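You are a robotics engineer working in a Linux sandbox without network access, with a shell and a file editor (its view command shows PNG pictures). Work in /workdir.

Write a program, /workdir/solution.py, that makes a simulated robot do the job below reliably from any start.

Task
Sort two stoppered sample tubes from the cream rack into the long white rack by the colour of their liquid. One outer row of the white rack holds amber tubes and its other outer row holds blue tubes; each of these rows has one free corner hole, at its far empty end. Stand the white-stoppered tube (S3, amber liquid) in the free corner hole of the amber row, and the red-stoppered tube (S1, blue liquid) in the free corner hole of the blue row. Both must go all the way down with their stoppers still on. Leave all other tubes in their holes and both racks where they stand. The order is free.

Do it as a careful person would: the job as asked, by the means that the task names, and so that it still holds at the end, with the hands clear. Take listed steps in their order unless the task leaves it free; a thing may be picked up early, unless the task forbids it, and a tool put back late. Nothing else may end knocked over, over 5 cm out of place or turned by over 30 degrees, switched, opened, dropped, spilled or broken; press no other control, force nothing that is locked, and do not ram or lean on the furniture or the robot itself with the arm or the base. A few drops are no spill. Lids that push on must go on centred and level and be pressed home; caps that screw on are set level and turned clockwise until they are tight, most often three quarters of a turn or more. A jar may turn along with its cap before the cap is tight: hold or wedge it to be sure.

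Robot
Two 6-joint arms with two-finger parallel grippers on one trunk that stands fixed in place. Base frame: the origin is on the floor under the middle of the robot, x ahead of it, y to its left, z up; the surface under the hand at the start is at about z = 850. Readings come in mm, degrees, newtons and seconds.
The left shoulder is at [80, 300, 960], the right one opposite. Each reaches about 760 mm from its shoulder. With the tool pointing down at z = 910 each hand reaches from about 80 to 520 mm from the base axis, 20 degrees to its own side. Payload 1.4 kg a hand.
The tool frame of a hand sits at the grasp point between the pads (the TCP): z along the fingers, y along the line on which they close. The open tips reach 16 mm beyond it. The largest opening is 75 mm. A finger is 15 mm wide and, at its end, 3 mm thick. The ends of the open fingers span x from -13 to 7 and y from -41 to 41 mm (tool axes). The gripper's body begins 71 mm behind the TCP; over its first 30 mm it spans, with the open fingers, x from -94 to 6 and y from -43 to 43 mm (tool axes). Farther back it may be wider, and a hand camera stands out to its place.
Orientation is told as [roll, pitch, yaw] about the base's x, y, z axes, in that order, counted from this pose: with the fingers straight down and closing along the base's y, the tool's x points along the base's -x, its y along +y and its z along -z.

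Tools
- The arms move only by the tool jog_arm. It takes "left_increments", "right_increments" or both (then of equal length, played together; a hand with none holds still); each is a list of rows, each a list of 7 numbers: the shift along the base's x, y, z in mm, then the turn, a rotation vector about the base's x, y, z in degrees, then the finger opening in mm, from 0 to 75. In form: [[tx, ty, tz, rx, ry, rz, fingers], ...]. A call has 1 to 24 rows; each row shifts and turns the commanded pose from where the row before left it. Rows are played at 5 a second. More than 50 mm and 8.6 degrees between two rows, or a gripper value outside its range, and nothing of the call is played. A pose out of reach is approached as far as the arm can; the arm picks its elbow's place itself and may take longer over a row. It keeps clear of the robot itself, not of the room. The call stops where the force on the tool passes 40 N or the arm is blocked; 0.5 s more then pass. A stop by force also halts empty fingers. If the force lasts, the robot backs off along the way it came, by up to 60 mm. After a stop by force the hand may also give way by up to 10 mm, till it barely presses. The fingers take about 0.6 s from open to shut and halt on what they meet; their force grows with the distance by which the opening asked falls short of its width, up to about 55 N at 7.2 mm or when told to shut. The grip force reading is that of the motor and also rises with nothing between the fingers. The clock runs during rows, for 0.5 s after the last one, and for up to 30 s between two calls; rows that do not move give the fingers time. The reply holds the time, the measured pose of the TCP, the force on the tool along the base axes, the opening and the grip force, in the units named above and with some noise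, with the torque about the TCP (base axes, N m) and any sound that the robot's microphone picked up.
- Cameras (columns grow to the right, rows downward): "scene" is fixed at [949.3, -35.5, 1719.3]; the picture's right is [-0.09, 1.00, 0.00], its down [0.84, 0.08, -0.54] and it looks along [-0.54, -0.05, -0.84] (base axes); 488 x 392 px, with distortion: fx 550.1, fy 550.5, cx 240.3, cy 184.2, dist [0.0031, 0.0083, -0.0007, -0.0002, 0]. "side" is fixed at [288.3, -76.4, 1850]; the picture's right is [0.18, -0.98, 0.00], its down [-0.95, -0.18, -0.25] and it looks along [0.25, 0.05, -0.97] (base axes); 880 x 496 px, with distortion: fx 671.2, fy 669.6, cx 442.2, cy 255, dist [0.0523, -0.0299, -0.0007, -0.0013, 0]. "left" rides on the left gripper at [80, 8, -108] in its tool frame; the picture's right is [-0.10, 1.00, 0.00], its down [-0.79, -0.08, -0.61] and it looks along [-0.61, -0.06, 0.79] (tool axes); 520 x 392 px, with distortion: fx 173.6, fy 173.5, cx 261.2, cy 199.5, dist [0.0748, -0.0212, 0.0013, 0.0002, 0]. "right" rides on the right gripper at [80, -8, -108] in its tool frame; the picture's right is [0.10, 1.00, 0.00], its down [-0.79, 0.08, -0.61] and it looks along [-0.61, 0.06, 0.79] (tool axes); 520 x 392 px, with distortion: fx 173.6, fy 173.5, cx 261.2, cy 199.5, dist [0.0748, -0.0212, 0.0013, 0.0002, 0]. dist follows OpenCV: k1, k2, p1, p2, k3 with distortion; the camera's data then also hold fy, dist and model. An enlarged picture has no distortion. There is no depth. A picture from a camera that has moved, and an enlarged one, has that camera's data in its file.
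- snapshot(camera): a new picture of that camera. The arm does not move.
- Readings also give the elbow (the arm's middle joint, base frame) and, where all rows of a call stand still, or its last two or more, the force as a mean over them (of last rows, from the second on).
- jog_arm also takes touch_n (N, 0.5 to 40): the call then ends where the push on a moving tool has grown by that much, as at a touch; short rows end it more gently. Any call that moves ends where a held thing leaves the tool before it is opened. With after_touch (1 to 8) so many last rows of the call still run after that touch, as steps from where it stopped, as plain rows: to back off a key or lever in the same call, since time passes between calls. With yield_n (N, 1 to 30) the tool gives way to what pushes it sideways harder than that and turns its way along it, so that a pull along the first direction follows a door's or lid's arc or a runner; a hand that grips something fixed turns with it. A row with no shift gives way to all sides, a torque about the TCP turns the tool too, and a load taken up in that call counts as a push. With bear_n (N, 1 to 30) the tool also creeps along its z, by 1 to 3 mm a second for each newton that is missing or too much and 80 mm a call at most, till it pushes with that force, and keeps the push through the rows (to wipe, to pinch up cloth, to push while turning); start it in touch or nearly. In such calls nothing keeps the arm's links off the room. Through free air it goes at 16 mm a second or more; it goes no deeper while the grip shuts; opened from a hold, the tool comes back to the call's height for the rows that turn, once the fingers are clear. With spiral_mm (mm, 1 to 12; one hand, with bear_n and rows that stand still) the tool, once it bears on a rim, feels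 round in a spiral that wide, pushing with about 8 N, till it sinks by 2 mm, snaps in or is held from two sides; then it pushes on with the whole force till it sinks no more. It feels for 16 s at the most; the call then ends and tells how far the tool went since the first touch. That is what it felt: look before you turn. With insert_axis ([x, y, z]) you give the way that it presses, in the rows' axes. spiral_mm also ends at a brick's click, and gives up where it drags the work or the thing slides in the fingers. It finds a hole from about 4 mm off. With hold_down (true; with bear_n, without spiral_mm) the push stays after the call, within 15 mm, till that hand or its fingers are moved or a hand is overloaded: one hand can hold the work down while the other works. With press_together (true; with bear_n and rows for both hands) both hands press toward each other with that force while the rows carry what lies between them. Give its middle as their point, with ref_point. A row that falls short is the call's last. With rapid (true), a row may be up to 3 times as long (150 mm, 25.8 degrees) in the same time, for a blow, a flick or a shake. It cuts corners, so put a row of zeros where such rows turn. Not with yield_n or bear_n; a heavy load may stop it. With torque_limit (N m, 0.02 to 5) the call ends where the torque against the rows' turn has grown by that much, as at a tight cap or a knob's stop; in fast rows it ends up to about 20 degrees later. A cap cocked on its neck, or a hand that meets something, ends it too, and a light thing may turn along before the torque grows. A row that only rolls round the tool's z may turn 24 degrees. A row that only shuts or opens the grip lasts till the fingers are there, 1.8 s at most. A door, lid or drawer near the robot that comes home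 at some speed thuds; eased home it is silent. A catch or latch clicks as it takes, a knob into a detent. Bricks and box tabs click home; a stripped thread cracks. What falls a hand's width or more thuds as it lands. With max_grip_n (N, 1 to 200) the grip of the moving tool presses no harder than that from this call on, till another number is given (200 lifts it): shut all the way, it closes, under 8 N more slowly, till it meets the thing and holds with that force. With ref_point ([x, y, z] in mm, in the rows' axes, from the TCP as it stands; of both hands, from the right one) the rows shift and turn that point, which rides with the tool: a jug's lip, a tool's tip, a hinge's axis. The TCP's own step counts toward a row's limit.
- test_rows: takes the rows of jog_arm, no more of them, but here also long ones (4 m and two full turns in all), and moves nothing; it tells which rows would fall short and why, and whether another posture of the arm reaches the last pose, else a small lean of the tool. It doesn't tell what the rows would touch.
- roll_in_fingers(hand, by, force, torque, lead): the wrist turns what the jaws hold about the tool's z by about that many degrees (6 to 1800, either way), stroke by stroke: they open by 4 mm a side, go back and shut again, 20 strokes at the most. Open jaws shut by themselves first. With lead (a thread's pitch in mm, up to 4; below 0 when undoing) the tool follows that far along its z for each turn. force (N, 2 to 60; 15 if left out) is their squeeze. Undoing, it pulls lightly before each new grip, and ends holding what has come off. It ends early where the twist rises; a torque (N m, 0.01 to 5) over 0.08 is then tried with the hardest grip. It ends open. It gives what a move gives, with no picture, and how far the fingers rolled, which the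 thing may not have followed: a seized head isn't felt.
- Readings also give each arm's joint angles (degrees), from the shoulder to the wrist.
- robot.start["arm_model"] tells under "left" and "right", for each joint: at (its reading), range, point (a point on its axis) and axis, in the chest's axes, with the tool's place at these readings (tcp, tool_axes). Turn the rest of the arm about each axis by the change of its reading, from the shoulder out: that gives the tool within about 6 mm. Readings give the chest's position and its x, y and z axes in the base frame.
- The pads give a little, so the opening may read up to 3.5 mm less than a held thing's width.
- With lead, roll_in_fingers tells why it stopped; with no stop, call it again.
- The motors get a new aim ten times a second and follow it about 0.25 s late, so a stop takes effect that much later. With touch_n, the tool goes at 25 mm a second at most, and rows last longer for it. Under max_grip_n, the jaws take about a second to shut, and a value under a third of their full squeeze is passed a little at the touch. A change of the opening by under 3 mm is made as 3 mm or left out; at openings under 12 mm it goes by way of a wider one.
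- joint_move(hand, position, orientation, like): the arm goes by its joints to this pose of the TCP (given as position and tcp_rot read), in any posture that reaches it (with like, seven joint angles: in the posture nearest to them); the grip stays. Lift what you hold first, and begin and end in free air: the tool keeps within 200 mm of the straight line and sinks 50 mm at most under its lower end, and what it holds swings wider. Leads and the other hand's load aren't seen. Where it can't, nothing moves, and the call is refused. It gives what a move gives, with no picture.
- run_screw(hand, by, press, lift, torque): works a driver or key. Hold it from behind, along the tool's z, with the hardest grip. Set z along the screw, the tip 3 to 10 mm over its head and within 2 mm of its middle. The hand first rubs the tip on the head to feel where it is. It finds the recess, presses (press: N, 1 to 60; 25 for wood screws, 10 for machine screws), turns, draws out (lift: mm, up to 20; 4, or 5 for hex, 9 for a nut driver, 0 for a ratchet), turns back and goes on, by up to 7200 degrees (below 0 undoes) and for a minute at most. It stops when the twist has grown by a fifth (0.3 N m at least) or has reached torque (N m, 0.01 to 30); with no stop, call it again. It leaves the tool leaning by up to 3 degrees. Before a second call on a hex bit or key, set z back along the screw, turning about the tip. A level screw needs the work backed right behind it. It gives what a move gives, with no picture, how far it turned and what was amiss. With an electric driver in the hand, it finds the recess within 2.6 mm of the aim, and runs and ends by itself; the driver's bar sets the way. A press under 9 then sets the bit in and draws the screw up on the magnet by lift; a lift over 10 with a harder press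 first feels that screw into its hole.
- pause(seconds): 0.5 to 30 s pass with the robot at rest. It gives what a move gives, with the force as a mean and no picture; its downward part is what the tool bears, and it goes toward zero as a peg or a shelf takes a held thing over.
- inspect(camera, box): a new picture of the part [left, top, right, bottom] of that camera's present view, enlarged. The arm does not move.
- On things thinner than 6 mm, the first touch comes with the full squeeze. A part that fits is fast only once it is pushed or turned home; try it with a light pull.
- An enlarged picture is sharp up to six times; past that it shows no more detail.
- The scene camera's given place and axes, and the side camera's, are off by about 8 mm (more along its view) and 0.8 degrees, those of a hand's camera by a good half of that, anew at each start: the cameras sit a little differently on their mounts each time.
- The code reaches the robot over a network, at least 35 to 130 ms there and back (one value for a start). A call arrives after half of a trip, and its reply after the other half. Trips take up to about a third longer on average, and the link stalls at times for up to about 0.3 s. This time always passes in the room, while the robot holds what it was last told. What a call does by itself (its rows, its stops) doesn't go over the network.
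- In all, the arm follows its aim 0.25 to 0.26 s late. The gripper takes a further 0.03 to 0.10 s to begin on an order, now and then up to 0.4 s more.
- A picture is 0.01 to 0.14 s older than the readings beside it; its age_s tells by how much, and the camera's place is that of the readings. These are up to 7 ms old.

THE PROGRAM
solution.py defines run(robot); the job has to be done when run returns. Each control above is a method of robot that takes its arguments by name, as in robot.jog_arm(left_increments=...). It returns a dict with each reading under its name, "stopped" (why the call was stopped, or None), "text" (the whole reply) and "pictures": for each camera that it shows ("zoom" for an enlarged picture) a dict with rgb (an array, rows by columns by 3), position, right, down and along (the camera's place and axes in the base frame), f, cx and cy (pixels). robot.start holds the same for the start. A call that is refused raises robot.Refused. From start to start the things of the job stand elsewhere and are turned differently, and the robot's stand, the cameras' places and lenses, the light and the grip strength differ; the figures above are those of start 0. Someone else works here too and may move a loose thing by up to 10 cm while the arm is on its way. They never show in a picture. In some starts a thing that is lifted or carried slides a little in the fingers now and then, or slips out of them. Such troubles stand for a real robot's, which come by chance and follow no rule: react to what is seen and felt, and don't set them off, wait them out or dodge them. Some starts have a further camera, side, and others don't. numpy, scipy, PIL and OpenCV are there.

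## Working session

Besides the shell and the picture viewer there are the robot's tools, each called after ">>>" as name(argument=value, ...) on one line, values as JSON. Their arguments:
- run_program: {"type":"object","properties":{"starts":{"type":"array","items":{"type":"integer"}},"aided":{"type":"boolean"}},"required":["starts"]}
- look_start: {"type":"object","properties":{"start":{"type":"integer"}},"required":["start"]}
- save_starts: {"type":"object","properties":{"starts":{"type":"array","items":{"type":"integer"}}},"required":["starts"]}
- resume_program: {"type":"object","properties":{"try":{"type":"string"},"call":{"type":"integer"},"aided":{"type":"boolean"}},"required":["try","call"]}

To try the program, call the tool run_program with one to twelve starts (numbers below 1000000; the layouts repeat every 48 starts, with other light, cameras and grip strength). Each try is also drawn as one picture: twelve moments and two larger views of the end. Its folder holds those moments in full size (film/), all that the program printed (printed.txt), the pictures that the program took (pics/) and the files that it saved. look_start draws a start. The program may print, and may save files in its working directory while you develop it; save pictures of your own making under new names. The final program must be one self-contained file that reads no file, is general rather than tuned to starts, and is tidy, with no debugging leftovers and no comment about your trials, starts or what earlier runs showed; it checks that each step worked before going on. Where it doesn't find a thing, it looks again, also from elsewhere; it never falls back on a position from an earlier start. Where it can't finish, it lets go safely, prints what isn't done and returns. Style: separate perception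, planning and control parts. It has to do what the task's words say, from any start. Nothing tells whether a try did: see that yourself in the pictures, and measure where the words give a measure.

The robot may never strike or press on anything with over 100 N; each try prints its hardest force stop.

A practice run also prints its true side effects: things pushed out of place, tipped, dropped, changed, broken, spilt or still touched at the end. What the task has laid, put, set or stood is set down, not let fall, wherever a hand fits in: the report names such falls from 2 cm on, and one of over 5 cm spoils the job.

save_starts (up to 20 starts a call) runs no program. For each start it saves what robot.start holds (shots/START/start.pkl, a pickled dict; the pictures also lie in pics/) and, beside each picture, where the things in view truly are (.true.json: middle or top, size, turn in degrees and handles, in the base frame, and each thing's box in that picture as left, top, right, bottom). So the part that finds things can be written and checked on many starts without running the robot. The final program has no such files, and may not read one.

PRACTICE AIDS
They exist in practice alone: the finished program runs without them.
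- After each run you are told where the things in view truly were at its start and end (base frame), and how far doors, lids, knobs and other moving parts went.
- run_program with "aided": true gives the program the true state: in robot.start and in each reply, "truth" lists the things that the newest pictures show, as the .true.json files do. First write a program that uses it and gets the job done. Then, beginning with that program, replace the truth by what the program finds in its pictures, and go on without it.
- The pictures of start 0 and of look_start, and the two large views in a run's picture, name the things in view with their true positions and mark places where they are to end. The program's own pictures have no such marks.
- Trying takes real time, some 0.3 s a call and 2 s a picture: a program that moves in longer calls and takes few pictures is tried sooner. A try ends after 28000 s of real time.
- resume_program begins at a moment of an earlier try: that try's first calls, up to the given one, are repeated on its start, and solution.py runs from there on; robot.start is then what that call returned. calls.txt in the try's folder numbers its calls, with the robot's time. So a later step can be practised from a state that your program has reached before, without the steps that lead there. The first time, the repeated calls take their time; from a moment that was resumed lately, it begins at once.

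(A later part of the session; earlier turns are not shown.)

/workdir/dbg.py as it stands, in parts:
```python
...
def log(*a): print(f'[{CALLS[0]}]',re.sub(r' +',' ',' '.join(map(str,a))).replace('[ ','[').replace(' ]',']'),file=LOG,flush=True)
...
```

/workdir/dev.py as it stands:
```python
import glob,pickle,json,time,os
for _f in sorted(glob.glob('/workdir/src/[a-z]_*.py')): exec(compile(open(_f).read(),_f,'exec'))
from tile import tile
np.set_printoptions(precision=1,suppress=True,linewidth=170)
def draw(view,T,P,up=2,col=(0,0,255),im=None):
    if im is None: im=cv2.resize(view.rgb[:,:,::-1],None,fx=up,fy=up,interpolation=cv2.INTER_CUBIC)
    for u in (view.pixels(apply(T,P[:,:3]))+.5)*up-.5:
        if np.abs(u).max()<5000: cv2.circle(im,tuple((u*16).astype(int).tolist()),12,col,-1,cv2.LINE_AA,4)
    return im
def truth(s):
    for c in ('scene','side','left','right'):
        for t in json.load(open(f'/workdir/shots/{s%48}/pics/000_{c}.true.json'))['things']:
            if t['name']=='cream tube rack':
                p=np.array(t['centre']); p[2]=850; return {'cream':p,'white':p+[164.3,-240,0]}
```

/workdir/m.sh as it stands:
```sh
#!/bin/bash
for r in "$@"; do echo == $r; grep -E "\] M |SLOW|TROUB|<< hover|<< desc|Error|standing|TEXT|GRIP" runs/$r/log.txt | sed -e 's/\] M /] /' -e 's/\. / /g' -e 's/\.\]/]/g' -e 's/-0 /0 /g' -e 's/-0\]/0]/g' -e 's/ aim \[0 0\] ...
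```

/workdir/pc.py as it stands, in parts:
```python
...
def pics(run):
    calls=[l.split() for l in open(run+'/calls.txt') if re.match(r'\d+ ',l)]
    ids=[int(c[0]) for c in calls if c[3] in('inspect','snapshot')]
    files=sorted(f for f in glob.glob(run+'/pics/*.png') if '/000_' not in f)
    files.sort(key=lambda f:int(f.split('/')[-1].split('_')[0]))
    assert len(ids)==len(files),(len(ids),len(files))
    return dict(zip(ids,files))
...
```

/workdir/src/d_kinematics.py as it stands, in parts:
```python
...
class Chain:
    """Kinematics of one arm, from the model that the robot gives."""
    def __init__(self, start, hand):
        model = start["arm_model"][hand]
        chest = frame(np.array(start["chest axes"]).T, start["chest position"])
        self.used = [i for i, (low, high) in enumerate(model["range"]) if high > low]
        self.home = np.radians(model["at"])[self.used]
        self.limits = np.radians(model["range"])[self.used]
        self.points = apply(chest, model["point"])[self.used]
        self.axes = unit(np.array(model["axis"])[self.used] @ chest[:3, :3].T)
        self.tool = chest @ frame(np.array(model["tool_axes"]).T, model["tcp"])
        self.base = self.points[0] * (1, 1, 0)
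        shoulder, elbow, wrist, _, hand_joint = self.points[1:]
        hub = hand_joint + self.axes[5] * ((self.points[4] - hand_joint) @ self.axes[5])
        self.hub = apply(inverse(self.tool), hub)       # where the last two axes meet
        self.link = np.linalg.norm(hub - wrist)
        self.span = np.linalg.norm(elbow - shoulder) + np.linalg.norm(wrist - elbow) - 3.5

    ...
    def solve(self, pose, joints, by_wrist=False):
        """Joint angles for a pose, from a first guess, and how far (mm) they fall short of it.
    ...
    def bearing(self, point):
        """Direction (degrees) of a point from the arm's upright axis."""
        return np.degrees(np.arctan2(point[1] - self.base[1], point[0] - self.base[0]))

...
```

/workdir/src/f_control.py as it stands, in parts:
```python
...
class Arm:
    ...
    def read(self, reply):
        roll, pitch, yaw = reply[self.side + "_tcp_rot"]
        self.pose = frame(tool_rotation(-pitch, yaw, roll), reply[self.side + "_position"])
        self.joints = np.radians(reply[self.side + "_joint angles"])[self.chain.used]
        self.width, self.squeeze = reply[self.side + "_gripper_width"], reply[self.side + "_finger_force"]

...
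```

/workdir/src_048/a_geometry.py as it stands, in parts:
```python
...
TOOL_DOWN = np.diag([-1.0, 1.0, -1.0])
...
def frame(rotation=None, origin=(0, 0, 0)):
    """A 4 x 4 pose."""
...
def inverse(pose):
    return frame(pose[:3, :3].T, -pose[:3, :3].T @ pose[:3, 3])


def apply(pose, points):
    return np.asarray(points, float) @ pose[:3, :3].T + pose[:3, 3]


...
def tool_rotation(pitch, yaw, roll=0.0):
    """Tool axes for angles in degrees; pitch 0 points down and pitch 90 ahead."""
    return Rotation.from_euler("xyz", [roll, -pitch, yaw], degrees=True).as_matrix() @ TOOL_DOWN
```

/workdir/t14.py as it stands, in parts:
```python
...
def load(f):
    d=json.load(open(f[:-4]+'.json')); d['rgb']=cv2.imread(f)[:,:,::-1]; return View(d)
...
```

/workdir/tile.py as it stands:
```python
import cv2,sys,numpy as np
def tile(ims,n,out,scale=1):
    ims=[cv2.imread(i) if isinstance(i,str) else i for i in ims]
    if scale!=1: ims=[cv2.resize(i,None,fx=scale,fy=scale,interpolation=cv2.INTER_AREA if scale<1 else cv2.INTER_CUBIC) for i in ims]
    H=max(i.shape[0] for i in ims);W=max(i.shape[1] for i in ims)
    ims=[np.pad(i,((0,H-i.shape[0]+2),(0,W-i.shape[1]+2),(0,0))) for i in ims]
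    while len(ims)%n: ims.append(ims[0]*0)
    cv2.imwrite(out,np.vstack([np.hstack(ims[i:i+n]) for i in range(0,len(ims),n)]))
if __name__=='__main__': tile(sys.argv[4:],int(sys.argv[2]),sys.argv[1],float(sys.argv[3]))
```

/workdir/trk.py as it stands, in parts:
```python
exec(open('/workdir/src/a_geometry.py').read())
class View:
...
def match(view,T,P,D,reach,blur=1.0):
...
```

```bash
cd /workdir && for s in 35 31 39 1 5 27; do echo == $s; grep -E "plan |placing|held|>> swing|TROUB|SLOW|TEXT|standing|real" runs/051_start$s/log.txt | cut -c1-130 | head -40; done
```

```text
== 35
[24] plan left 53 (68, 0)
[24] plan right 15 (76, -16)
[30] plan right 15 (76, -16)
[34] TROUBLE the right camera doesn't see the cream rack where it should be [0.4, 0.42, 0.22, 0.33, 0.31]
[50] plan left 53 (68, 0)
[50] plan right 15 (76, -16)
[56] plan right 15 (76, -16)
[101] held 77.0 [-11.6 -5.4 85.8] z 1112 11.3 6.9
[105] placing right 13 p77 a0 now 77 spare 30 rel 9
[117] placing right 13 p77 a0 now 77 spare 28 rel 9
[219] standing [0.1 0.3 1.5]
[219] plan left inf (64, 0)
[219] plan right 32 (78, 0)
[224] plan right 31 (78, 0)
[257] held 78.1 [-9.7 -7.5 86.2] z 1102 11.7 7.2
[261] placing right 27 p78 a0 now 78 spare 16 rel 18
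[267] TROUBLE the right camera doesn't see the white rack where it should be [0.13, 0.14, 0.12, 0.17, 0.17]
[271] TROUBLE the right camera doesn't see the white rack where it should be [0.19, 0.15, 0.15, 0.18, 0.17]
[275] TROUBLE the right camera doesn't see the white rack where it should be [0.39, 0.26, 0.23, 0.31, 0.28]
[275] placing right 29 p78 a0 now 78 spare 13 rel 18
[372] standing [-0. -0.2 0.2]
[375] real 1223
== 31
[25] plan left 7 (72, 0)
[25] plan right inf (64, 0)
[29] plan left 7 (72, 0)
[67] held 71.7 [-14.3 -0. 86.1] z 1107 11.8 7.0
[70] placing left 8 p72 a8 now 72 spare 36 rel 12
[78] placing left 7 p72 a8 now 72 spare 38 rel 10
[215] standing [0. -0.2 1.7]
[215] plan left inf (64, 0)
[215] plan right 263 (76, 0)
[219] plan right 78 (82, 0)
[252] held 79.8 [-8.8 -9.2 86.7] z 1119 11.5 6.6
[256] placing right 62 p84 a0 now 80 spare 15 rel 23
[256] >> swing
[260] held 77.8 [-8.9 -9.3 87.2] z 958 11.5 7.5
[263] held 77.2 [-8.9 -9.3 87.5] z 953 11.5 7.2
[266] held 76.9 [-8.8 -9.4 87.6] z 949 11.5 6.8
[269] held 77.0 [-8.8 -9.3 87.6] z 944 11.5 7.4
[272] held 76.7 [-8.6 -9.1 87.7] z 939 11.5 7.1
[275] held 76.2 [-9. -9.6 87.5] z 936 11.5 7.3
[278] held 76.0 [-9. -9.7 87.5] z 931 11.5 7.3
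[281] held 77.2 [-9. -9.8 87.2] z 929 11.5 7.1
[284] held 79.6 [-8.7 -9.6 86.8] z 926 11.5 7.3
[287] held 80.3 [-9. -10. 87.] z 921 11.5 7.2
[293] TROUBLE the tube doesn't show between the fingers None
[309] held 82.5 [-7.5 -8.1 87.4] z 1100 11.5 6.9
[313] placing right 53 p83 a0 now 83 spare 8 rel 21
[319] TROUBLE the right camera doesn't see the white rack where it should be [0.28, 0.24, 0.21, 0.23, 0.22]
[323] TROUBLE the right camera doesn't see the white rack where it should be [0.44, 0.44, 0.17, 0.14, 0.16]
[325] placing right 41 p83 a0 now 83 spare 14 rel 21
[482] standing [-0.1 0.1 0.5]
[491] real 1163
== 39
[23] plan left 15 (72, 0)
[23] plan right 34 (80, -16)
[27] plan left 16 (72, 0)
[63] held 71.7 [-11.6 1.4 84.7] z 1107 11.6 10.1
[66] placing left 8 p72 a8 now 72 spare 32 rel 12
[74] placing left 14 p72 a16 now 72 spare 21 rel 12
[123] standing [-0.2 -0.1 0.5]
[123] plan left inf (64, 0)
[123] plan right 20 (74, -8)
[128] plan right 20 (74, -8)
[170] held 76.1 [-10.3 -7.9 85.] z 1103 11.6 7.4
[174] placing right 20 p76 a0 now 76 spare 28 rel 18
[184] placing right 22 p76 a0 now 76 spare 23 rel 18
[269] standing [-0.1 0.2 0.4]
[272] real 823
== 1
[23] plan left 15 (74, 0)
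[23] plan right 160 (78, -16)
[27] plan left 15 (74, 0)
[61] held 73.2 [-12.3 1.1 85.3] z 1104 11.7 7.9
[64] placing left 13 p73 a16 now 73 spare 26 rel 11
[72] placing left 13 p73 a16 now 73 spare 27 rel 11
[165] standing [0.1 0.3 0.9]
[165] plan left inf (64, 0)
[165] plan right 23 (74, -8)
[170] plan right 23 (74, -8)
[205] held 72.5 [-7.9 -6.1 84.3] z 1113 11.9 9.9
[209] placing right 41 p76 a0 now 72 spare 17 rel 19
[209] >> swing
[213] held 72.5 [-7.8 -6. 84.4] z 950 11.9 9.3
[216] held 72.3 [-7.7 -5.9 84.4] z 946 11.9 9.9
[219] held 72.3 [-7.7 -6. 84.4] z 942 11.9 9.6
[222] held 72.3 [-7.7 -5.9 84.4] z 939 11.9 9.7
[225] held 72.3 [-7.7 -5.9 84.4] z 935 11.9 9.6
[228] held 72.3 [-7.7 -6. 84.4] z 932 11.9 10.1
[231] held 72.4 [-7.6 -5.8 84.5] z 928 11.9 10.1
[234] held 72.2 [-7.7 -5.9 84.4] z 924 11.9 9.7
[237] held 72.1 [-7.8 -6. 84.4] z 921 11.9 9.4
[240] held 72.6 [-7.7 -5.9 84.4] z 918 11.9 9.7
[243] held 74.3 [-7.7 -5.9 84.] z 916 11.9 10.0
[246] held 75.4 [-7.7 -5.8 83.9] z 914 11.9 9.7
[249] held 75.7 [-7.7 -5.9 83.9] z 931 11.9 9.8
[260] placing right 27 p76 a0 now 76 spare 15 rel 19
[341] standing [-0. -0.1 0.5]
[344] real 915
== 5
[24] plan left 166 (68, 0)
[24] plan right 52 (78, -16)
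[30] plan right 53 (78, -16)
[69] held 77.8 [-12.2 -5.2 86.6] z 1107 11.2 7.4
[73] placing right 45 p84 a0 now 78 spare 14 rel 8
[73] >> swing
[77] held 75.7 [-12.2 -5.3 87.2] z 938 11.2 7.6
[80] held 75.4 [-12. -5.3 87.4] z 937 11.2 7.3
[83] held 75.4 [-12.1 -5.4 87.4] z 929 11.2 7.0
[86] held 75.5 [-12.1 -5.4 87.3] z 925 11.2 7.7
[89] held 75.5 [-12.2 -5.4 87.3] z 922 11.2 7.3
[92] held 75.4 [-12. -5.3 87.3] z 917 11.2 7.0
[95] held 77.1 [-12. -5.3 87.1] z 915 11.2 7.0
[98] held 80.0 [-12.1 -5.4 86.5] z 911 11.2 7.8
[101] held 82.5 [-13.1 -5.8 85.4] z 909 11.2 7.1
[104] held 84.9 [-12.6 -5.6 85.2] z 908 11.2 7.5
[107] held 85.6 [-12.6 -5.5 85.1] z 921 11.2 7.3
[115] TROUBLE the right camera doesn't see the white rack where it should be [0.17, 0.22, 0.2]
[119] TROUBLE the right camera doesn't see the white rack where it should be [0.43, 0.39, 0.21, 0.12, 0.4]
[121] placing right 34 p86 a0 now 86 spare 14 rel 8
[218] standing [-0. 0.1 0.5]
[218] plan left inf (64, 0)
[218] plan right 97 (74, 0)
[223] plan right 98 (74, 0)
[256] held 77.0 [-10.9 -7.8 85.4] z 1103 11.4 6.8
[260] placing right 100 p92 a0 now 77 spare 12 rel 33
[260] >> swing
[264] held 75.7 [-10.9 -7.9 85.7] z 939 11.2 6.4
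[267] held 75.7 [-11. -7.9 85.7] z 933 11.2 5.9
[270] held 75.7 [-11. -7.9 85.7] z 928 11.2 6.6
[273] held 75.6 [-11. -7.9 85.8] z 925 11.2 6.3
[276] held 75.3 [-11.7 -8.5 85.4] z 922 11.2 6.2
[279] held 75.1 [-11.8 -8.6 85.4] z 916 11.2 6.0
[282] held 76.7 [-11.7 -8.5 85.1] z 914 11.2 5.7
[285] held 79.5 [-11.7 -8.5 84.6] z 911 11.2 6.5
[288] held 82.8 [-11. -8. 84.5] z 906 11.4 6.3
[294] held 89.6 [-11.4 -8.3 82.6] z 901 11.4 6.8
[297] held 90.9 [-11.4 -8.3 82.3] z 899 11.4 6.1
[300] held 91.5 [-11.4 -8.3 82.1] z 899 11.4 6.1
[303] held 92.0 [-11.4 -8.3 82.] z 910 11.2 6.5
== 27
[24] plan left 54 (68, 0)
[24] plan right 857 (80, -8)
[28] plan left 54 (68, 0)
[62] held 66.7 [-10.7 0.9 81.4] z 1108 11.8 8.9
[65] placing left 53 p84 a16 now 67 spare 13 rel 15
[65] >> swing
[66] TEXT left hand out of reach, approached as far as the arm can: row 5 (row 5: joint 4 at its end (1 is at the shoulder); short
[69] held 67.1 [-10.4 0.8 81.4] z 1109 11.8 9.0
[72] held 67.8 [-9.8 0.8 81.4] z 1108 11.8 9.0
[75] held 67.8 [-9.6 0.8 81.5] z 1104 11.8 9.6
[78] held 67.8 [-9.6 0.8 81.5] z 1100 11.8 9.5
[81] held 67.8 [-9.6 0.8 81.5] z 1095 11.8 9.3
[84] held 67.8 [-9.6 0.8 81.5] z 1091 11.8 9.4
[87] held 67.8 [-9.6 0.9 81.5] z 1086 11.8 9.5
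[90] held 67.4 [-10.1 0.8 81.4] z 1083 11.8 9.0
[93] held 67.5 [-10.1 0.8 81.4] z 1078 11.8 9.4
[96] held 67.5 [-10.1 0.9 81.4] z 1074 11.8 9.0
[99] held 67.9 [-9.7 0.8 81.4] z 1067 11.8 8.9
[102] held 67.8 [-9.5 0.8 81.5] z 1063 11.8 9.9
[105] held 67.8 [-9.6 0.8 81.5] z 1061 11.8 9.4
[108] held 67.7 [-10.3 0.9 81.4] z 1057 11.8 9.3
[111] held 67.9 [-10.5 0.9 81.3] z 1052 11.8 8.9
[114] held 68.1 [-10. 0.8 81.3] z 1048 11.8 9.0
[117] held 67.9 [-9.6 0.8 81.4] z 1045 11.8 8.6
[120] held 67.8 [-9.6 0.8 81.5] z 1039 11.8 9.5
[123] held 67.8 [-9.6 0.8 81.5] z 1034 11.8 9.7
[126] held 67.8 [-9.6 0.8 81.5] z 1030 11.8 9.4
[129] held 67.8 [-9.6 0.8 81.5] z 1027 11.8 8.9
[132] held 67.9 [-9.7 0.8 81.5] z 1021 11.8 9.1
[135] held 67.7 [-9.5 0.8 81.5] z 1017 11.8 9.5
[138] held 67.6 [-9.4 0.8 81.6] z 1012 11.8 9.5
[141] held 67.7 [-9.5 0.8 81.5] z 1007 11.8 9.0
[144] held 67.6 [-9.5 0.8 81.5] z 1004 11.8 9.0
[147] held 67.8 [-9.7 0.8 81.5] z 999 11.8 9.1
[150] held 67.8 [-9.6 0.8 81.5] z 995 11.8 8.8
[153] held 67.8 [-9.6 0.8 81.5] z 991 11.8 9.3
[156] held 67.8 [-9.6 0.8 81.5] z 987 11.8 9.1
[159] held 67.8 [-10.4 0.9 81.3] z 1007 11.8 9.5
[170] placing left 55 p84 a16 now 68 spare 11 rel 15
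[170] >> swing
```

```bash
cd /workdir && ./m.sh 051_start35 | awk 'NR>1' | cut -c1-125 | sed -n 1,75p; tail -5 runs/051_start35/calls.txt | cut -c1-200
```

```text
34 TROUBLE the right camera doesn't see the cream rack where it should be [0.4, 0.42, 0.22, 0.33, 0.31]
73 GRIP 11.3 18.1
82 GRIP 11.3 6.7
125 -6.0 g dz -11.0 z 17.3 off [0.6 0.1] g [3.5 -0.2] tip [0.4 0.1] in [-11.7 -5.5 85.5] sp 16 [67 84] [30 98]
129 -6.0 g dz -3.8 z 13.6 off [0.8 -0.8] g [2.2 -1] tip [0.7 -0.7] in [-11.9 -5.6 85.4] sp 23 [75 86] [49 97]
133 -6.0 g dz -7.8 z 6.1 off [1 -1.6] g [1.5 -1.3] tip [1 -1.6] in [-12.1 -5.7 85.3] sp 29 [64 87] [42 99]
137 -0.0 g dz 0.2 z 6.3 off [0.5 -0.1] g [0.8 0.2] tip [0.4 -0.1] in [-12.2 -5.7 85.2] sp 30 [64 91] [42 98]
141 -3.0 g dz -3.2 z 2.9 off [0.6 0.1] g [0.5 0] tip [0.6 0.1] in [-12.3 -5.7 85.3] sp 32 [75 90] [56 98]
141 << hover None
145 -3.9 g dz -3.9 z -0.7 off [-0.2 0] g [-0.3 -0.1] tip [-0.2 -0.1] in [-12.3 -5.7 85.3] sp 34 [73 90] [54 97]
149 -2.2 g dz -3.4 z -3.5 off [-0.4 0.1] g [-0.4 0.2] tip [-0.2 0.2] in [-12.4 -5.8 85.4] sp 35 [80 91] [74 97]
153 -2.2 g dz -3.0 z -6.3 off [-0.3 0.1] g [-0.6 0.1] tip [-0.1 0.2] in [-12.1 -5.6 85.4] sp 36 [83 92] [74 97]
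157 -2.2 g dz -1.4 z -7.9 off [-0.3 -0.1] g [-0.5 -0.1] tip [-0.1 -0.1] in [-12.1 -5.6 85.4] sp 37 [84 93] [80 96]
157 << descend True
161 -6.0 g dz -3.2 z -10.8 off [-0.5 0.1] g [-0.5 0.1] tip [-0.4 0] in [-12 -5.6 85.4] sp 37 [84 92] [79 95]
165 -6.0 g dz -6.1 z -17.4 off [-1.4 0.5] g [-1.3 0.6] tip [-1.2 0.5] in [-12 -5.6 85.5] sp 39 [81 87] [85 89]
169 -6.0 g dz -7.4 z -24.5 off [-0.4 0.7] g [-0.6 0.8] tip [-0.2 0.6] in [-12 -5.6 85.5] sp 42 [82 81] [86 79]
173 -6.0 g dz -4.5 z -29.0 off [-0.1 0.7] g [-0.5 0.7] tip [0 0.6] in [-11.9 -5.5 85.5] sp 43 [74 87] [91 72]
177 -4.8 g dz -6.0 z -35.1 off [-0.9 0.7] g [-0.9 1.1] tip [-0.7 0.6] in [-12.1 -5.6 85.4] sp 44 [77 87] [84 64]
181 -2.2 g dz -1.6 z -36.6 off [-0.8 0.8] g [-0.8 1.2] tip [-0.6 0.6] in [-12 -5.6 85.4] sp 44 [78 84] [82 62]
185 0.0 g dz 1.7 z -34.7 off [0.5 0.8] g [0.1 0.7] tip [0.6 0.5] in [-11.9 -5.6 85.5] sp 44 [68 88] [83 63]
189 -2.2 g dz -4.1 z -38.9 off [-0.4 0.7] g [-0.7 0.7] tip [-0.3 0.4] in [-12 -5.7 85.4] sp 46 [74 85] [78 59]
193 0.0 g dz -0.3 z -39.3 off [-0.4 0.9] g [-0.7 1] tip [-0.3 0.7] in [-12.1 -5.6 85.4] sp 45 [77 89] [78 57]
197 -2.2 g dz -1.8 z -40.9 off [-0.7 1] g [-0.8 1] tip [-0.6 0.8] in [-12.2 -5.7 85.4] sp 46 [75 86] [80 57]
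201 -2.2 g dz -1.4 z -42.6 off [-0.9 1] g [-0.9 1.1] tip [-0.9 0.7] in [-12.1 -5.7 85.4] sp 45 [78 89] [78 53]
201 << descend True
205 -6.0 g dz -4.5 z -47.1 off [0.3 1] g [0.2 1.1] tip [0.1 0.6] in [-12.2 -5.7 85.2] sp 46 [81 89] [74 51]
209 -6.0 g dz -4.8 z -51.9 off [0.1 0.9] g [0.1 0.9] tip [-0.2 0.4] in [-12.2 -5.7 85.3] sp 47 [73 73] [70 47]
213 -3.8 g dz -5.2 z -57.2 off [-0.2 0.9] g [-0.2 1] tip [-0.5 0.6] in [-12.3 -5.7 85.3] sp 49 [76 77] [66 43]
213 << descend True
219 standing [0.1 0.3 1.5]
237 GRIP 11.7 6.9
267 TROUBLE the right camera doesn't see the white rack where it should be [0.13, 0.14, 0.12, 0.17, 0.17]
271 TROUBLE the right camera doesn't see the white rack where it should be [0.19, 0.15, 0.15, 0.18, 0.17]
275 TROUBLE the right camera doesn't see the white rack where it should be [0.39, 0.26, 0.23, 0.31, 0.28]
282 -6.0 g dz -5.9 z 25.3 off [-0.7 0.8] g [-1 0.9] tip [-0.7 0.8] in [-9.9 -7.6 85.9] sp 10 [66 90] [21 90]
286 -6.0 g dz -3.1 z 22.2 off [-0.9 0.2] g [-1 0.1] tip [-0.9 0.3] in [-9.8 -7.6 85.9] sp 11 [74 92] [21 89]
290 -6.0 g dz -5.3 z 16.9 off [-0.3 -0.5] g [-0.6 -0.5] tip [-0.3 -0.5] in [-9.7 -7.5 86] sp 12 [78 86] [17 91]
294 -6.0 g dz -6.7 z 10.2 off [-0.4 0.4] g [-0.6 0.5] tip [-0.4 0.4] in [-9.7 -7.4 85.9] sp 15 [70 86] [28 92]
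298 -4.6 g dz -1.0 z 9.0 off [-0.3 -0.2] g [-0.3 -0.1] tip [-0.3 -0.2] in [-9.4 -7.1 86.1] sp 15 [72 77] [30 90]
302 -4.1 g dz -3.5 z 6.0 off [0.6 0.5] g [0.3 0.5] tip [0.7 0.5] in [-9.8 -7.6 85.9] sp 16 [52 86] [41 92]
306 -2.9 g dz -7.1 z -1.3 off [-1 -0.9] g [-0.9 -0.8] tip [-0.9 -0.8] in [-9.8 -7.5 86] sp 18 [67 87] [22 92]
306 << hover None
310 -2.2 g dz -12.5 z -14.1 off [0.3 -0.5] g [1 -0.5] tip [0.1 -0.4] in [-9.5 -7.2 86.1] sp 18 [67 94] [52 93]
310 << descend True
314 -6.0 g dz -3.8 z -18.3 off [-0.2 -1.3] g [0.2 -1] tip [-0.4 -1.3] in [-9.3 -7.1 86.3] sp 20 [64 94] [58 93]
318 -6.0 g dz -6.7 z -24.8 off [0.2 -0.5] g [0.2 -0.6] tip [0.2 -0.4] in [-9.2 -6.9 86.4] sp 24 [65 92] [62 94]
322 -6.0 g dz -6.0 z -30.3 off [0.5 -1.2] g [0.4 -1.2] tip [0.6 -1.3] in [-9.7 -7.4 85.9] sp 26 [60 76] [14 95]
326 -4.2 g dz -1.4 z -31.6 off [0.9 -1.3] g [0.7 -1.3] tip [1.2 -1.2] in [-9.9 -7.7 85.9] sp 27 [60 91] [12 95]
330 -3.6 g dz -1.5 z -33.4 off [0.6 -1.4] g [0.2 -1.1] tip [1 -1.2] in [-9.6 -7.4 86.2] sp 28 [59 77] [19 95]
334 -2.8 g dz -3.4 z -36.9 off [0.4 -1.4] g [-0.1 -1.3] tip [0.7 -1.2] in [-9.5 -7.1 86.3] sp 29 [42 78] [18 95]
338 0.0 g dz -0.6 z -37.4 off [0.6 -1.6] g [0.3 -1.4] tip [0.9 -1.4] in [-10 -6.4 86.3] sp 29 [54 73] [33 96]
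342 0.0 g dz 2.1 z -35.2 off [0.3 -0.5] g [0.1 -0.4] tip [0.6 -0.2] in [-9.6 -7.1 86.3] sp 28 [51 80] [31 95]
346 -2.2 g dz -3.2 z -38.3 off [0 -0.9] g [-0.3 -0.8] tip [0.2 -0.5] in [-9.5 -7 86.2] sp 29 [54 83] [27 96]
350 -2.2 g dz -0.4 z -38.7 off [0.4 -1.6] g [0.1 -1.5] tip [0.6 -1.1] in [-10 -6.6 86.2] sp 29 [58 76] [26 96]
354 -2.2 - dz -1.9 z -40.5 off [0.1 -2.2] g [0 -2.1] tip [0.3 -1.7] in [-9.8 -6.9 86.3] sp 29 [51 82] [28 95]
358 -2.2 g dz -0.5 z -40.9 off [0 -1.9] g [-0.1 -1.8] tip [0.4 -1.6] in [-9.6 -7.1 86.3] sp 30 [53 85] [37 95]
362 -2.2 - dz -2.8 z -43.5 off [0 -2] g [0.1 -2] tip [0.4 -1.9] in [-9.6 -7.2 86.2] sp 30 [46 90] [36 96]
362 << descend True
366 -3.6 g dz -6.1 z -49.5 off [-0.5 -1.6] g [-0.4 -1.4] tip [-0.1 -1.4] in [-9.5 -7 86.4] sp 31 [47 76] [47 78]
366 << descend True
372 standing [0 -0.2 0.2]
371 400.3 s inspect
372 400.5 s inspect
373 406.0 s jog_arm
374 407.4 s jog_arm
375 410.8 s jog_arm
```

```bash
cd /workdir && grep -n -E "SLOW|place \[" runs/051_start35/log.txt | cut -c1-200 | tail -12; sed -n 255,312p runs/051_start35/calls.txt | awk '{printf "%s:%s%s ", $1,$2,substr($4,1,1)}'; echo; ls runs/051_start35; cat pc.py | head -40
```

```text
10:[24] l cream [0.82, 0.84] lead [-0.8 0.8 5.4] w 74.9 spare 83 place [578. 92.9 858.2] tilt [3. 1.4 0.]
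16:[30] r cream [0.86, 0.87] lead [-0.4 2.9 -5.1] w 74.9 spare 21 place [585.4 85.3 846.8] tilt [1.3 -1.7 0.]
24:[47] l cream [0.84, 0.9] grip pt [-18.9 -73.1 145.4] pitch 41.2 lead [-0.8 -1.3 5.6] w 74.9 spare 79 place [576.4 89.4 858.7] tilt [3.7 2.3 0.]
25:[50] l cream [0.86, 0.88] grip pt [-27.6 -37.9 155.1] pitch 43.6 lead [-0.6 0.8 5.7] w 74.9 spare 83 place [577.8 93. 858.4] tilt [2.9 1.4 0.]
31:[56] r cream [0.84, 0.86] grip pt [-130.7 3.6 157.9] pitch 41.8 lead [-0.5 2.8 -5.4] w 44.1 spare 20 place [585.8 85.1 847.3] tilt [1.3 -1.8 0.]
56:[98] r white [0.55, 0.97] tip [-281.5 -108.8 90.9] lean [34.2 12.3] lead [2.7 0. -3.8] w 11.3 spare 16 place [744.9 -151.1 844.7] tilt [1. -2.2 0.]
60:[105] l white [0.57, 1.03] grip pt [-221.9 -12.9 240.7] pitch 52.0 lead [1.7 -1.2 -5.2] w 74.9 spare 34 place [745.1 -141.8 859.2] tilt [4.3 1.3 0.]
121:[218] r white [0.72, 1.03] grip pt [-174.6 5.5 172.1] pitch 43.4 lead [2.5 -0.5 -4.2] w 26.5 spare 21 place [746.6 -152.1 843.9] tilt [1.1 -2.1 0.]
126:[224] r cream [0.86, 0.87] grip pt [-117.2 200.8 131.8] pitch 42.7 lead [-0.3 2.8 -5.6] w 26.5 spare 20 place [584.5 85.8 846.3] tilt [1.2 -1.8 0.]
145:[254] r white [0.51, 0.92] tip [-312.7 -16.2 82.] lean [37.4 2.3] lead [2.9 -1.7 -4.] w 11.7 spare 19 place [741.5 -148.6 843.6] tilt [0.7 -2.4 0.]
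149:[261] l white [0.58, 1.02] grip pt [-405.4 3.3 248.6] pitch 52.3 lead [1.1 -2.1 -4.9] w 74.9 spare 36 place [742.4 -140.4 860.2] tilt [4.6 0.7 0.]
208:[371] r white [0.56, 0.85] grip pt [-193.1 -8.7 169.3] pitch 42.2 lead [2.2 0.6 -5.3] w 25.7 spare 18 place [741.7 -147. 843.3] tilt [0.8 -2.2 0.]
255:305.9i 256:306.1i 257:306.2i 258:312.1j 259:313.5j 260:313.6s 261:316.3i 262:319.2j 263:319.4i 264:323.5j 265:323.6i 266:323.9s 267:324.3i 268:326.4j 269:326.5i 270:326.9s 271:327.2i 272:329.2j 273:329.3i 274:329.6s 275:330.0i 276:330.8i 277:331.0i 278:331.1i 279:333.9j 280:334.0i 281:334.2i 282:334.3i 283:337.1j 284:337.2i 285:337.4i 286:337.5i 287:340.3j 288:340.4i 289:340.5i 290:340.7i 291:343.5j 292:343.6i 293:343.8i 294:343.9i 295:346.3j 296:346.4i 297:346.5i 298:346.7i 299:349.1j 300:349.2i 301:349.3i 302:349.4i 303:351.4j 304:351.5i 305:351.7i 306:351.8i 307:353.6j 308:353.7i 309:353.8i 310:354.0i 311:357.1j 312:357.2i 
calls.txt
film
film.png
log.txt
pics
printed.txt
solution.py
"""tile the pictures taken at given call numbers: pc.py RUN scale cols call..."""
import sys,glob,cv2,re
from tile import tile
def pics(run):
    calls=[l.split() for l in open(run+'/calls.txt') if re.match(r'\d+ ',l)]
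    ids=[int(c[0]) for c in calls if c[3] in('inspect','snapshot')]
    files=sorted(f for f in glob.glob(run+'/pics/*.png') if '/000_' not in f)
    files.sort(key=lambda f:int(f.split('/')[-1].split('_')[0]))
    assert len(ids)==len(files),(len(ids),len(files))
    return dict(zip(ids,files))
if __name__=='__main__':
    ims=[]; run=None
    for a in sys.argv[3:]:
        if not a.isdigit(): run='runs/'+a; P=pics(run); continue
        im=cv2.imread(P[int(a)])
        if 'scene' not in P[int(a)] and 'side' not in P[int(a)]: im=im[::-1,::-1].copy()
        cv2.putText(im,a,(4,16),0,.55,(0,255,0),2); ims.append(im)
    tile(ims,int(sys.argv[2]),'v/a.png',float(sys.argv[1]))
```

View /workdir/runs/051_start35/film.png

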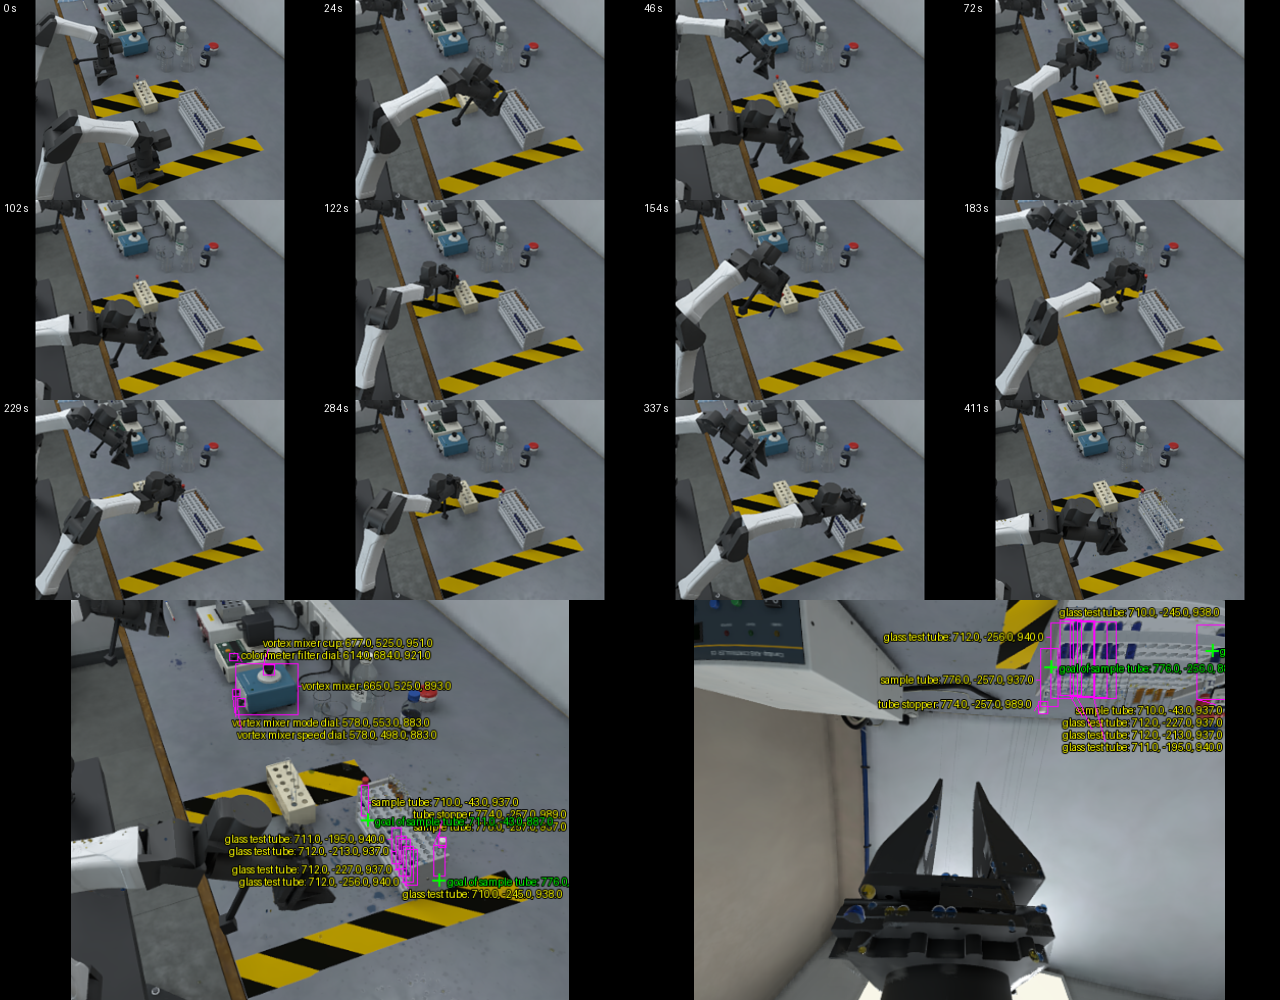

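```bash
cd /workdir && python3 pc.py 0.6 4 051_start35 305 309 313 333 345 353 357 361 365 366 371 364; grep -E "^\[(30[2-9]|31[0-4])\]" runs/051_start35/log.txt | cut -c1-160
```

```text
[302]  tube [52. 86.] 0.64 moved tip [0.8 0.8 0.3] top [0.4 0.4 0.3]
[302] M -4.1 g dz -3.5 z 6.0 off [0.6 0.5] g [0.3 0.5] tip [0.7 0.5] aim [0 0] in [-9.8 -7.6 85.9] sp 16 [52. 86.] [41 92]
[306]  tube [67. 87.] 0.6 moved tip [-0. 0. -0.1] top [-0.1 -0.1 -0.1]
[306] M -2.9 g dz -7.1 z -1.3 off [-1. -0.9] g [-0.9 -0.8] tip [-0.9 -0.8] aim [0 0] in [-9.8 -7.5 86.] sp 18 [67. 87.] [22 92]
[306] << hover None
[310]  tube [67. 94.] 0.53 moved tip [-0.3 -0.4 -0.1] top [-0.2 -0.3 -0.1]
[310] M -2.2 g dz -12.5 z -14.1 off [0.3 -0.5] g [1. -0.5] tip [0.1 -0.4] aim [0. 0.] in [-9.5 -7.2 86.1] sp 18 [67. 94.] [52 93]
[310] << descend True
[314]  tube [64. 94.] 0.53 moved tip [-0.2 -0.1 -0.2] top [-0.2 -0.2 -0.2]
[314] M -6.0 g dz -3.8 z -18.3 off [-0.2 -1.3] g [0.2 -1.] tip [-0.4 -1.3] aim [0. 0.] in [-9.3 -7.1 86.3] sp 20 [64. 94.] [58 93]
```

View /workdir/v/a.png

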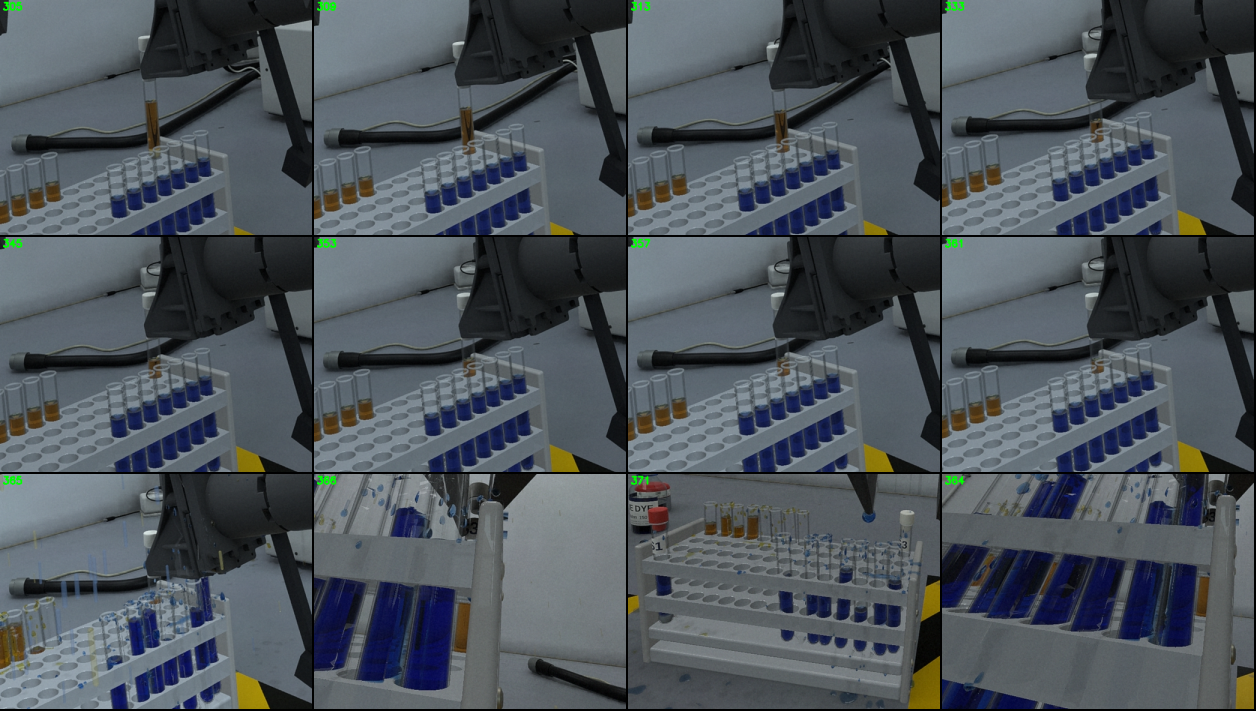

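```bash
cd /workdir && cat t14.py | head -30; cat > t20.py <<'E'
import sys,json,numpy as np
from pc import pics
exec(open('src/a_geometry.py').read())
run='runs/'+sys.argv[1]; P=pics(run); a,b=int(sys.argv[2]),int(sys.argv[3]); side=sys.argv[4]
s=1 if side=='left' else -1
import pickle
st=pickle.load(open(f'shots/{int(sys.argv[1].split("start")[1])%48}/start.pkl','rb'))
p=st['pictures'][side]; roll,pitch,yaw=st[side+'_tcp_rot']
mount=inverse(frame(tool_rotation(-pitch,yaw,roll),st[side+'_position']))@frame(np.c_[p['right'],p['down'],p['along']],p['position'])
np.set_printoptions(precision=2,suppress=True)
for c in range(a,b+1,4):
    j=json.load(open(P[c].replace('.png','.json')))
    T=frame(np.c_[j['right'],j['down'],j['along']],j['position'])@inverse(mount)
    g=apply(T,[7,0,13.5])
    from scipy.spatial.transform import Rotation as R
    print(c,g,R.from_matrix(T[:3,:3]@TOOL_DOWN).as_euler('xyz',degrees=True), np.degrees(np.arcsin(T[2,1])))
E
python3 t20.py 051_start35 304 364 right
```

```text
from dev import *
from pc import pics
import collections,sys
def load(f):
    d=json.load(open(f[:-4]+'.json')); d['rgb']=cv2.imread(f)[:,:,::-1]; return View(d)
if __name__=='__main__':
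  white=white_rack(); P=pics('runs/020_start2')
  for calls,place,tilt in (([39,44,46,48,50,52,56,60,64,70,76,82,88,138,140,322,327,329,394],(618.4,-3.3,857.2),(2.1,2.4,0)),([421,426,428,430,434,438,442,452,462,470,476,482,499],(606.9,-3.4,860.3),(2.1,4.2,0))):
    acc=collections.defaultdict(list)
    for c in calls:
        v=load(P[c]); cam=frame(turn(np.radians(tilt))@v.pose[:3,:3],v.pose[:3,3])
        pose,sc=fit_rack(v,white,inverse(cam)@frame(None,place),0.12)
        if sc<0.7: print(c,'bad',sc); continue
        eye=inverse(pose)[:3,3]
        for i in range(4):
            for j in range(15):
                x,y=white.holes[i,j]; E=ring_samples(x,y,103,6.5,40); E=E[~white.hidden(E[:,:3],eye)]
                if len(E)<36: continue
                px,n=v.outline(pose,E)
                if not v.inside(px).all(): continue
                scale=v.f/apply(pose,(x,y,103))[2]
                if scale<1.3: continue
                g,cl=v.nearest_edges(px,n,1.5*scale)
                J=np.stack([((v.pixels(apply(pose,E[:,:3]+d))-px)*n).sum(1) for d in (np.array([1.,0,0]),np.array([0,1.,0]),(E[:,:3]-(x,y,103))/6.5)],1)
                w=cl.copy(); s=np.zeros(3)
                for _ in range(5):
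                    s=np.linalg.solve(J.T@(J*w[:,None])+1e-2*np.eye(3),J.T@(w*g)); w=cl/(1+((g-J@s)/.7)**2)
                if cl.mean()>.5: acc[i,j].append(s)
    print('----')
    for j in range(15):
304 [ 778.55 -257.68 1019.37] [ -3.58 -76.39   6.66] -0.8429960578447419
308 [ 780.92 -257.3  1006.74] [ -3.23 -75.79   6.56] -0.7922182690764457
312 [ 780.49 -257.92 1002.88] [ -4.7  -75.92   8.01] -1.1413014846341065
316 [ 780.54 -257.6   996.32] [ -3.   -76.49   6.59] -0.6998126046552047
320 [ 780.05 -258.26  990.33] [ -3.56 -76.5    7.07] -0.8301119675044992
324 [ 780.07 -258.39  988.95] [ -3.15 -76.63   7.  ] -0.7284584569439828
328 [ 779.93 -258.21  987.44] [ -4.45 -76.79   8.55] -1.015781013925093
332 [ 779.86 -258.28  983.89] [ -3.94 -76.86   8.15] -0.895622515735845
336 [ 780.16 -257.49  983.42] [ -4.05 -76.71   8.62] -0.9314427270395492
340 [ 779.98 -257.37  985.38] [ -3.72 -76.6    8.49] -0.8607962725151557
344 [ 779.74 -257.91  982.41] [ -3.24 -76.7    8.27] -0.7457924161757763
348 [ 780.   -258.06  981.89] [ -3.29 -76.65   8.54] -0.7585399152694193
352 [ 779.82 -259.04  980.1 ] [ -3.19 -76.53   8.37] -0.7436172715353363
356 [ 779.81 -258.97  979.51] [ -3.02 -76.53   8.5 ] -0.7041362579889532
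360 [ 779.91 -259.47  976.8 ] [ -2.86 -76.36   8.43] -0.6734890039660364
364 [ 779.6  -258.94  970.64] [ -3.33 -76.33   9.21] -0.7865815616036934
```

```bash
cd /workdir && cat > t21.py <<'E'
import sys,json,pickle,re,numpy as np
from pc import pics
src=''.join(open(f'src/{n}.py').read() for n in('a_geometry','b_models','d_kinematics')); exec(src)
np.set_printoptions(precision=2,suppress=True,linewidth=220)
for r in sys.argv[1:]:
    run='runs/'+r; P=pics(run); st=pickle.load(open(f'shots/{int(r.split("start")[1])%48}/start.pkl','rb'))
    rows=[];last=None
    for l in open(run+'/log.txt'):
        m=re.match(r'\[(\d+)\] (M|>> place|placing)',l)
        if not m: continue
        if m[2]=='placing': side=l.split()[2]; continue
        if m[2]!='M': rows.append([]); last=None; continue
        c=int(m[1])
        p=st['pictures'][side]; roll,pitch,yaw=st[side+'_tcp_rot']
        mount=inverse(frame(tool_rotation(-pitch,yaw,roll),st[side+'_position']))@frame(np.c_[p['right'],p['down'],p['along']],p['position'])
        j=json.load(open(P[c].replace('.png','.json'))); T=frame(np.c_[j['right'],j['down'],j['along']],j['position'])@inverse(mount)
        ch=Chain(st,side); q=ch.solve(T,np.r_[np.radians(ch.bearing(T[:3,3])),ch.home[1:3],0,ch.home[4:]] if last is None else last)[0]
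        off=[float(x) for x in re.search(r'off \[([^\]]*)\]',l)[1].split()]; z=float(re.search(r' z (\S+)',l)[1])
        if last is not None: rows[-1].append((z,np.radians(1)*750*np.degrees(q-last)[0],off[1]))
        last=q
    for row in rows:
        if row:
            a=np.array(row); print(r,'j1 mm:',' '.join(f'{x:.1f}' for x in a[:,1][:26])); print('   off y:',' '.join(f'{x:.1f}' for x in a[:,2][:26]), '| first in hole at',int((a[:,0]>0).sum()))
E
python3 t21.py 051_start35 051_start39 051_start1 048_start3 048_start0 048_start4 050_start12
```

```text
051_start35 j1 mm: -0.3 0.7 0.8 -0.3 1.0 1.2 0.9 -0.5 0.6 0.9 1.3 0.3 3.1 1.1 0.8 0.3 0.8 1.8 1.7 0.1 0.6 0.6
   off y: -0.8 -1.6 -0.1 0.1 -0.0 0.1 0.1 -0.1 0.1 0.5 0.7 0.7 0.7 0.8 0.8 0.7 0.9 1.0 1.0 1.0 0.9 0.9 | first in hole at 4
051_start35 j1 mm: -0.1 -0.5 0.1 0.0 0.3 -1.5 -0.9 0.0 -1.4 -0.3 -1.8 -0.1 -0.7 -0.3 -0.7 -1.9 -1.1 -1.2 -1.1 -0.9 -0.2
   off y: 0.2 -0.5 0.4 -0.2 0.5 -0.9 -0.5 -1.3 -0.5 -1.2 -1.3 -1.4 -1.4 -1.6 -0.5 -0.9 -1.6 -2.2 -1.9 -2.0 -1.6 | first in hole at 5
051_start39 j1 mm: -0.7 0.5 -0.0 0.2 -1.3 0.1 0.7 -0.6 -0.6
   off y: 0.1 -1.0 0.1 0.2 0.0 0.4 0.6 0.7 -0.1 | first in hole at 4
051_start39 j1 mm: -0.5 0.1 0.4 -1.3 1.1 0.5 -0.3 -0.2 0.2 0.1 -0.8 0.2 0.7 0.5 -0.7 -0.5 0.7 -1.6
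   off y: 0.3 -0.3 0.7 -0.2 0.8 -0.1 -0.1 -0.0 0.0 0.1 -0.4 0.2 -0.3 -0.3 0.5 -0.6 -0.2 0.0 | first in hole at 3
051_start1 j1 mm: 0.1 -1.7 -0.9 0.2 -0.2 -0.1 -0.4 -0.6 -0.1 -0.9 -1.2 -0.6 -0.4 0.3 0.4 -0.7 0.3 0.1 -0.6 -0.7
   off y: 0.7 -0.0 1.8 2.5 1.4 0.1 0.1 0.1 0.4 0.3 0.2 0.4 0.7 0.7 0.2 0.2 0.6 0.5 -0.3 0.4 | first in hole at 6
051_start1 j1 mm: -0.9 -1.0 -0.7 0.0 0.0 -0.6 -0.2 -0.5 0.2 -0.5 0.7 -0.6 0.6 -0.4 -0.5 0.4 -0.6
   off y: -0.7 -0.3 -0.9 -0.2 -0.1 -0.4 -0.1 -0.5 -0.2 0.1 0.3 0.0 0.1 0.1 -0.4 0.3 -0.3 | first in hole at 2
048_start3 j1 mm: -0.0 0.1 -0.2 -0.1 0.1 0.0 0.1 0.1 0.4 -0.7 0.6 0.2 -0.2 0.2 0.0 -0.4 -0.2 -0.3 -0.1 0.4 0.2 0.5 0.4 0.0 0.6 -0.5
   off y: -0.6 1.1 0.2 0.6 -0.1 -0.1 -0.0 0.0 0.1 0.1 0.0 0.4 -1.2 -0.8 -0.8 0.3 0.2 0.4 0.1 -0.8 -0.5 0.1 1.6 1.5 1.0 0.6 | first in hole at 19
048_start3 j1 mm: 0.0 0.1 1.1 1.2 0.3 0.3 0.0 -0.7 0.8 -0.6 -0.4 -0.3 0.5 -0.4 0.7 0.2 0.1 -0.6 0.1
   off y: -0.1 -0.3 1.5 0.4 0.2 0.3 0.3 0.2 0.8 0.4 -0.4 -0.2 -0.0 -0.3 0.2 -0.1 0.2 -0.1 -0.3 | first in hole at 4
048_start0 j1 mm: -1.1 0.7 -0.0 -0.5 0.1 -0.1 0.1 -0.1 0.3 -1.1 0.4 -1.0 1.4 -0.1 -0.5 -0.0 0.5 0.0 -0.4 -0.0 0.6
   off y: -0.2 0.3 0.2 0.3 0.5 -0.7 0.3 0.5 0.9 0.3 0.4 0.1 0.1 -0.1 -0.1 -0.1 0.0 -0.1 -0.2 -0.3 -0.3 | first in hole at 4
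048_start0 j1 mm: 0.4 -0.7 -0.1 0.3 -0.2 -0.0 0.2 0.2 -0.2 0.2 0.5 0.4 0.9 0.3 0.7 -0.5 0.0 0.2
   off y: -0.0 -0.1 -0.0 0.0 0.1 0.0 0.1 0.3 0.3 0.3 -0.1 -0.0 0.3 -0.5 0.8 0.6 0.8 0.8 | first in hole at 3
048_start4 j1 mm: 0.4 -1.0 -0.1 -0.1 0.0 -0.1 0.2 0.1 0.3 -0.6 0.1 0.1 -0.2
   off y: 0.5 0.1 -0.2 0.1 -0.4 -0.2 -0.0 -0.2 -0.3 0.2 0.4 -0.5 -0.5 | first in hole at 4
048_start4 j1 mm: 1.2 -1.6 -0.5 -0.2 -0.5 0.5 -0.1 1.0 -0.2 -1.7 0.8 0.9 0.4 -0.0 0.2 0.3 -0.5
   off y: -0.3 1.0 -0.8 -0.1 -0.2 -0.5 -0.6 -0.3 -0.2 -1.1 -0.8 0.7 -0.1 -0.1 0.0 0.2 -0.5 | first in hole at 3
050_start12 j1 mm: -0.5 0.9 -0.0 -0.4 0.4 0.8 0.1 -0.9 0.8 -0.5 0.4 -1.2 0.5 0.1 0.1 -0.0 0.1 -0.3 0.7 0.0 0.1 -0.5 -0.5 0.4 0.2 -0.6
   off y: 0.9 0.7 -0.0 -0.0 -1.4 -0.2 0.5 0.5 -0.6 0.2 0.4 0.0 0.1 0.2 0.3 0.1 0.1 -0.2 -0.3 -0.4 0.3 0.1 0.1 -0.0 0.2 0.3 | first in hole at 3
050_start12 j1 mm: -1.0 -1.7 -0.4 -0.2 -0.3 -0.4 -0.2 0.3 0.2 -1.1 -0.3 -1.0 -0.1 -0.1 -0.1 -1.1 0.1 -0.1 -0.1 -0.7
   off y: -0.1 -0.9 -1.0 0.2 0.1 -0.1 -0.2 -0.3 -0.3 0.2 -1.1 0.1 -1.0 -0.6 -0.8 0.1 0.0 -0.1 -0.8 -0.6 | first in hole at 7
```

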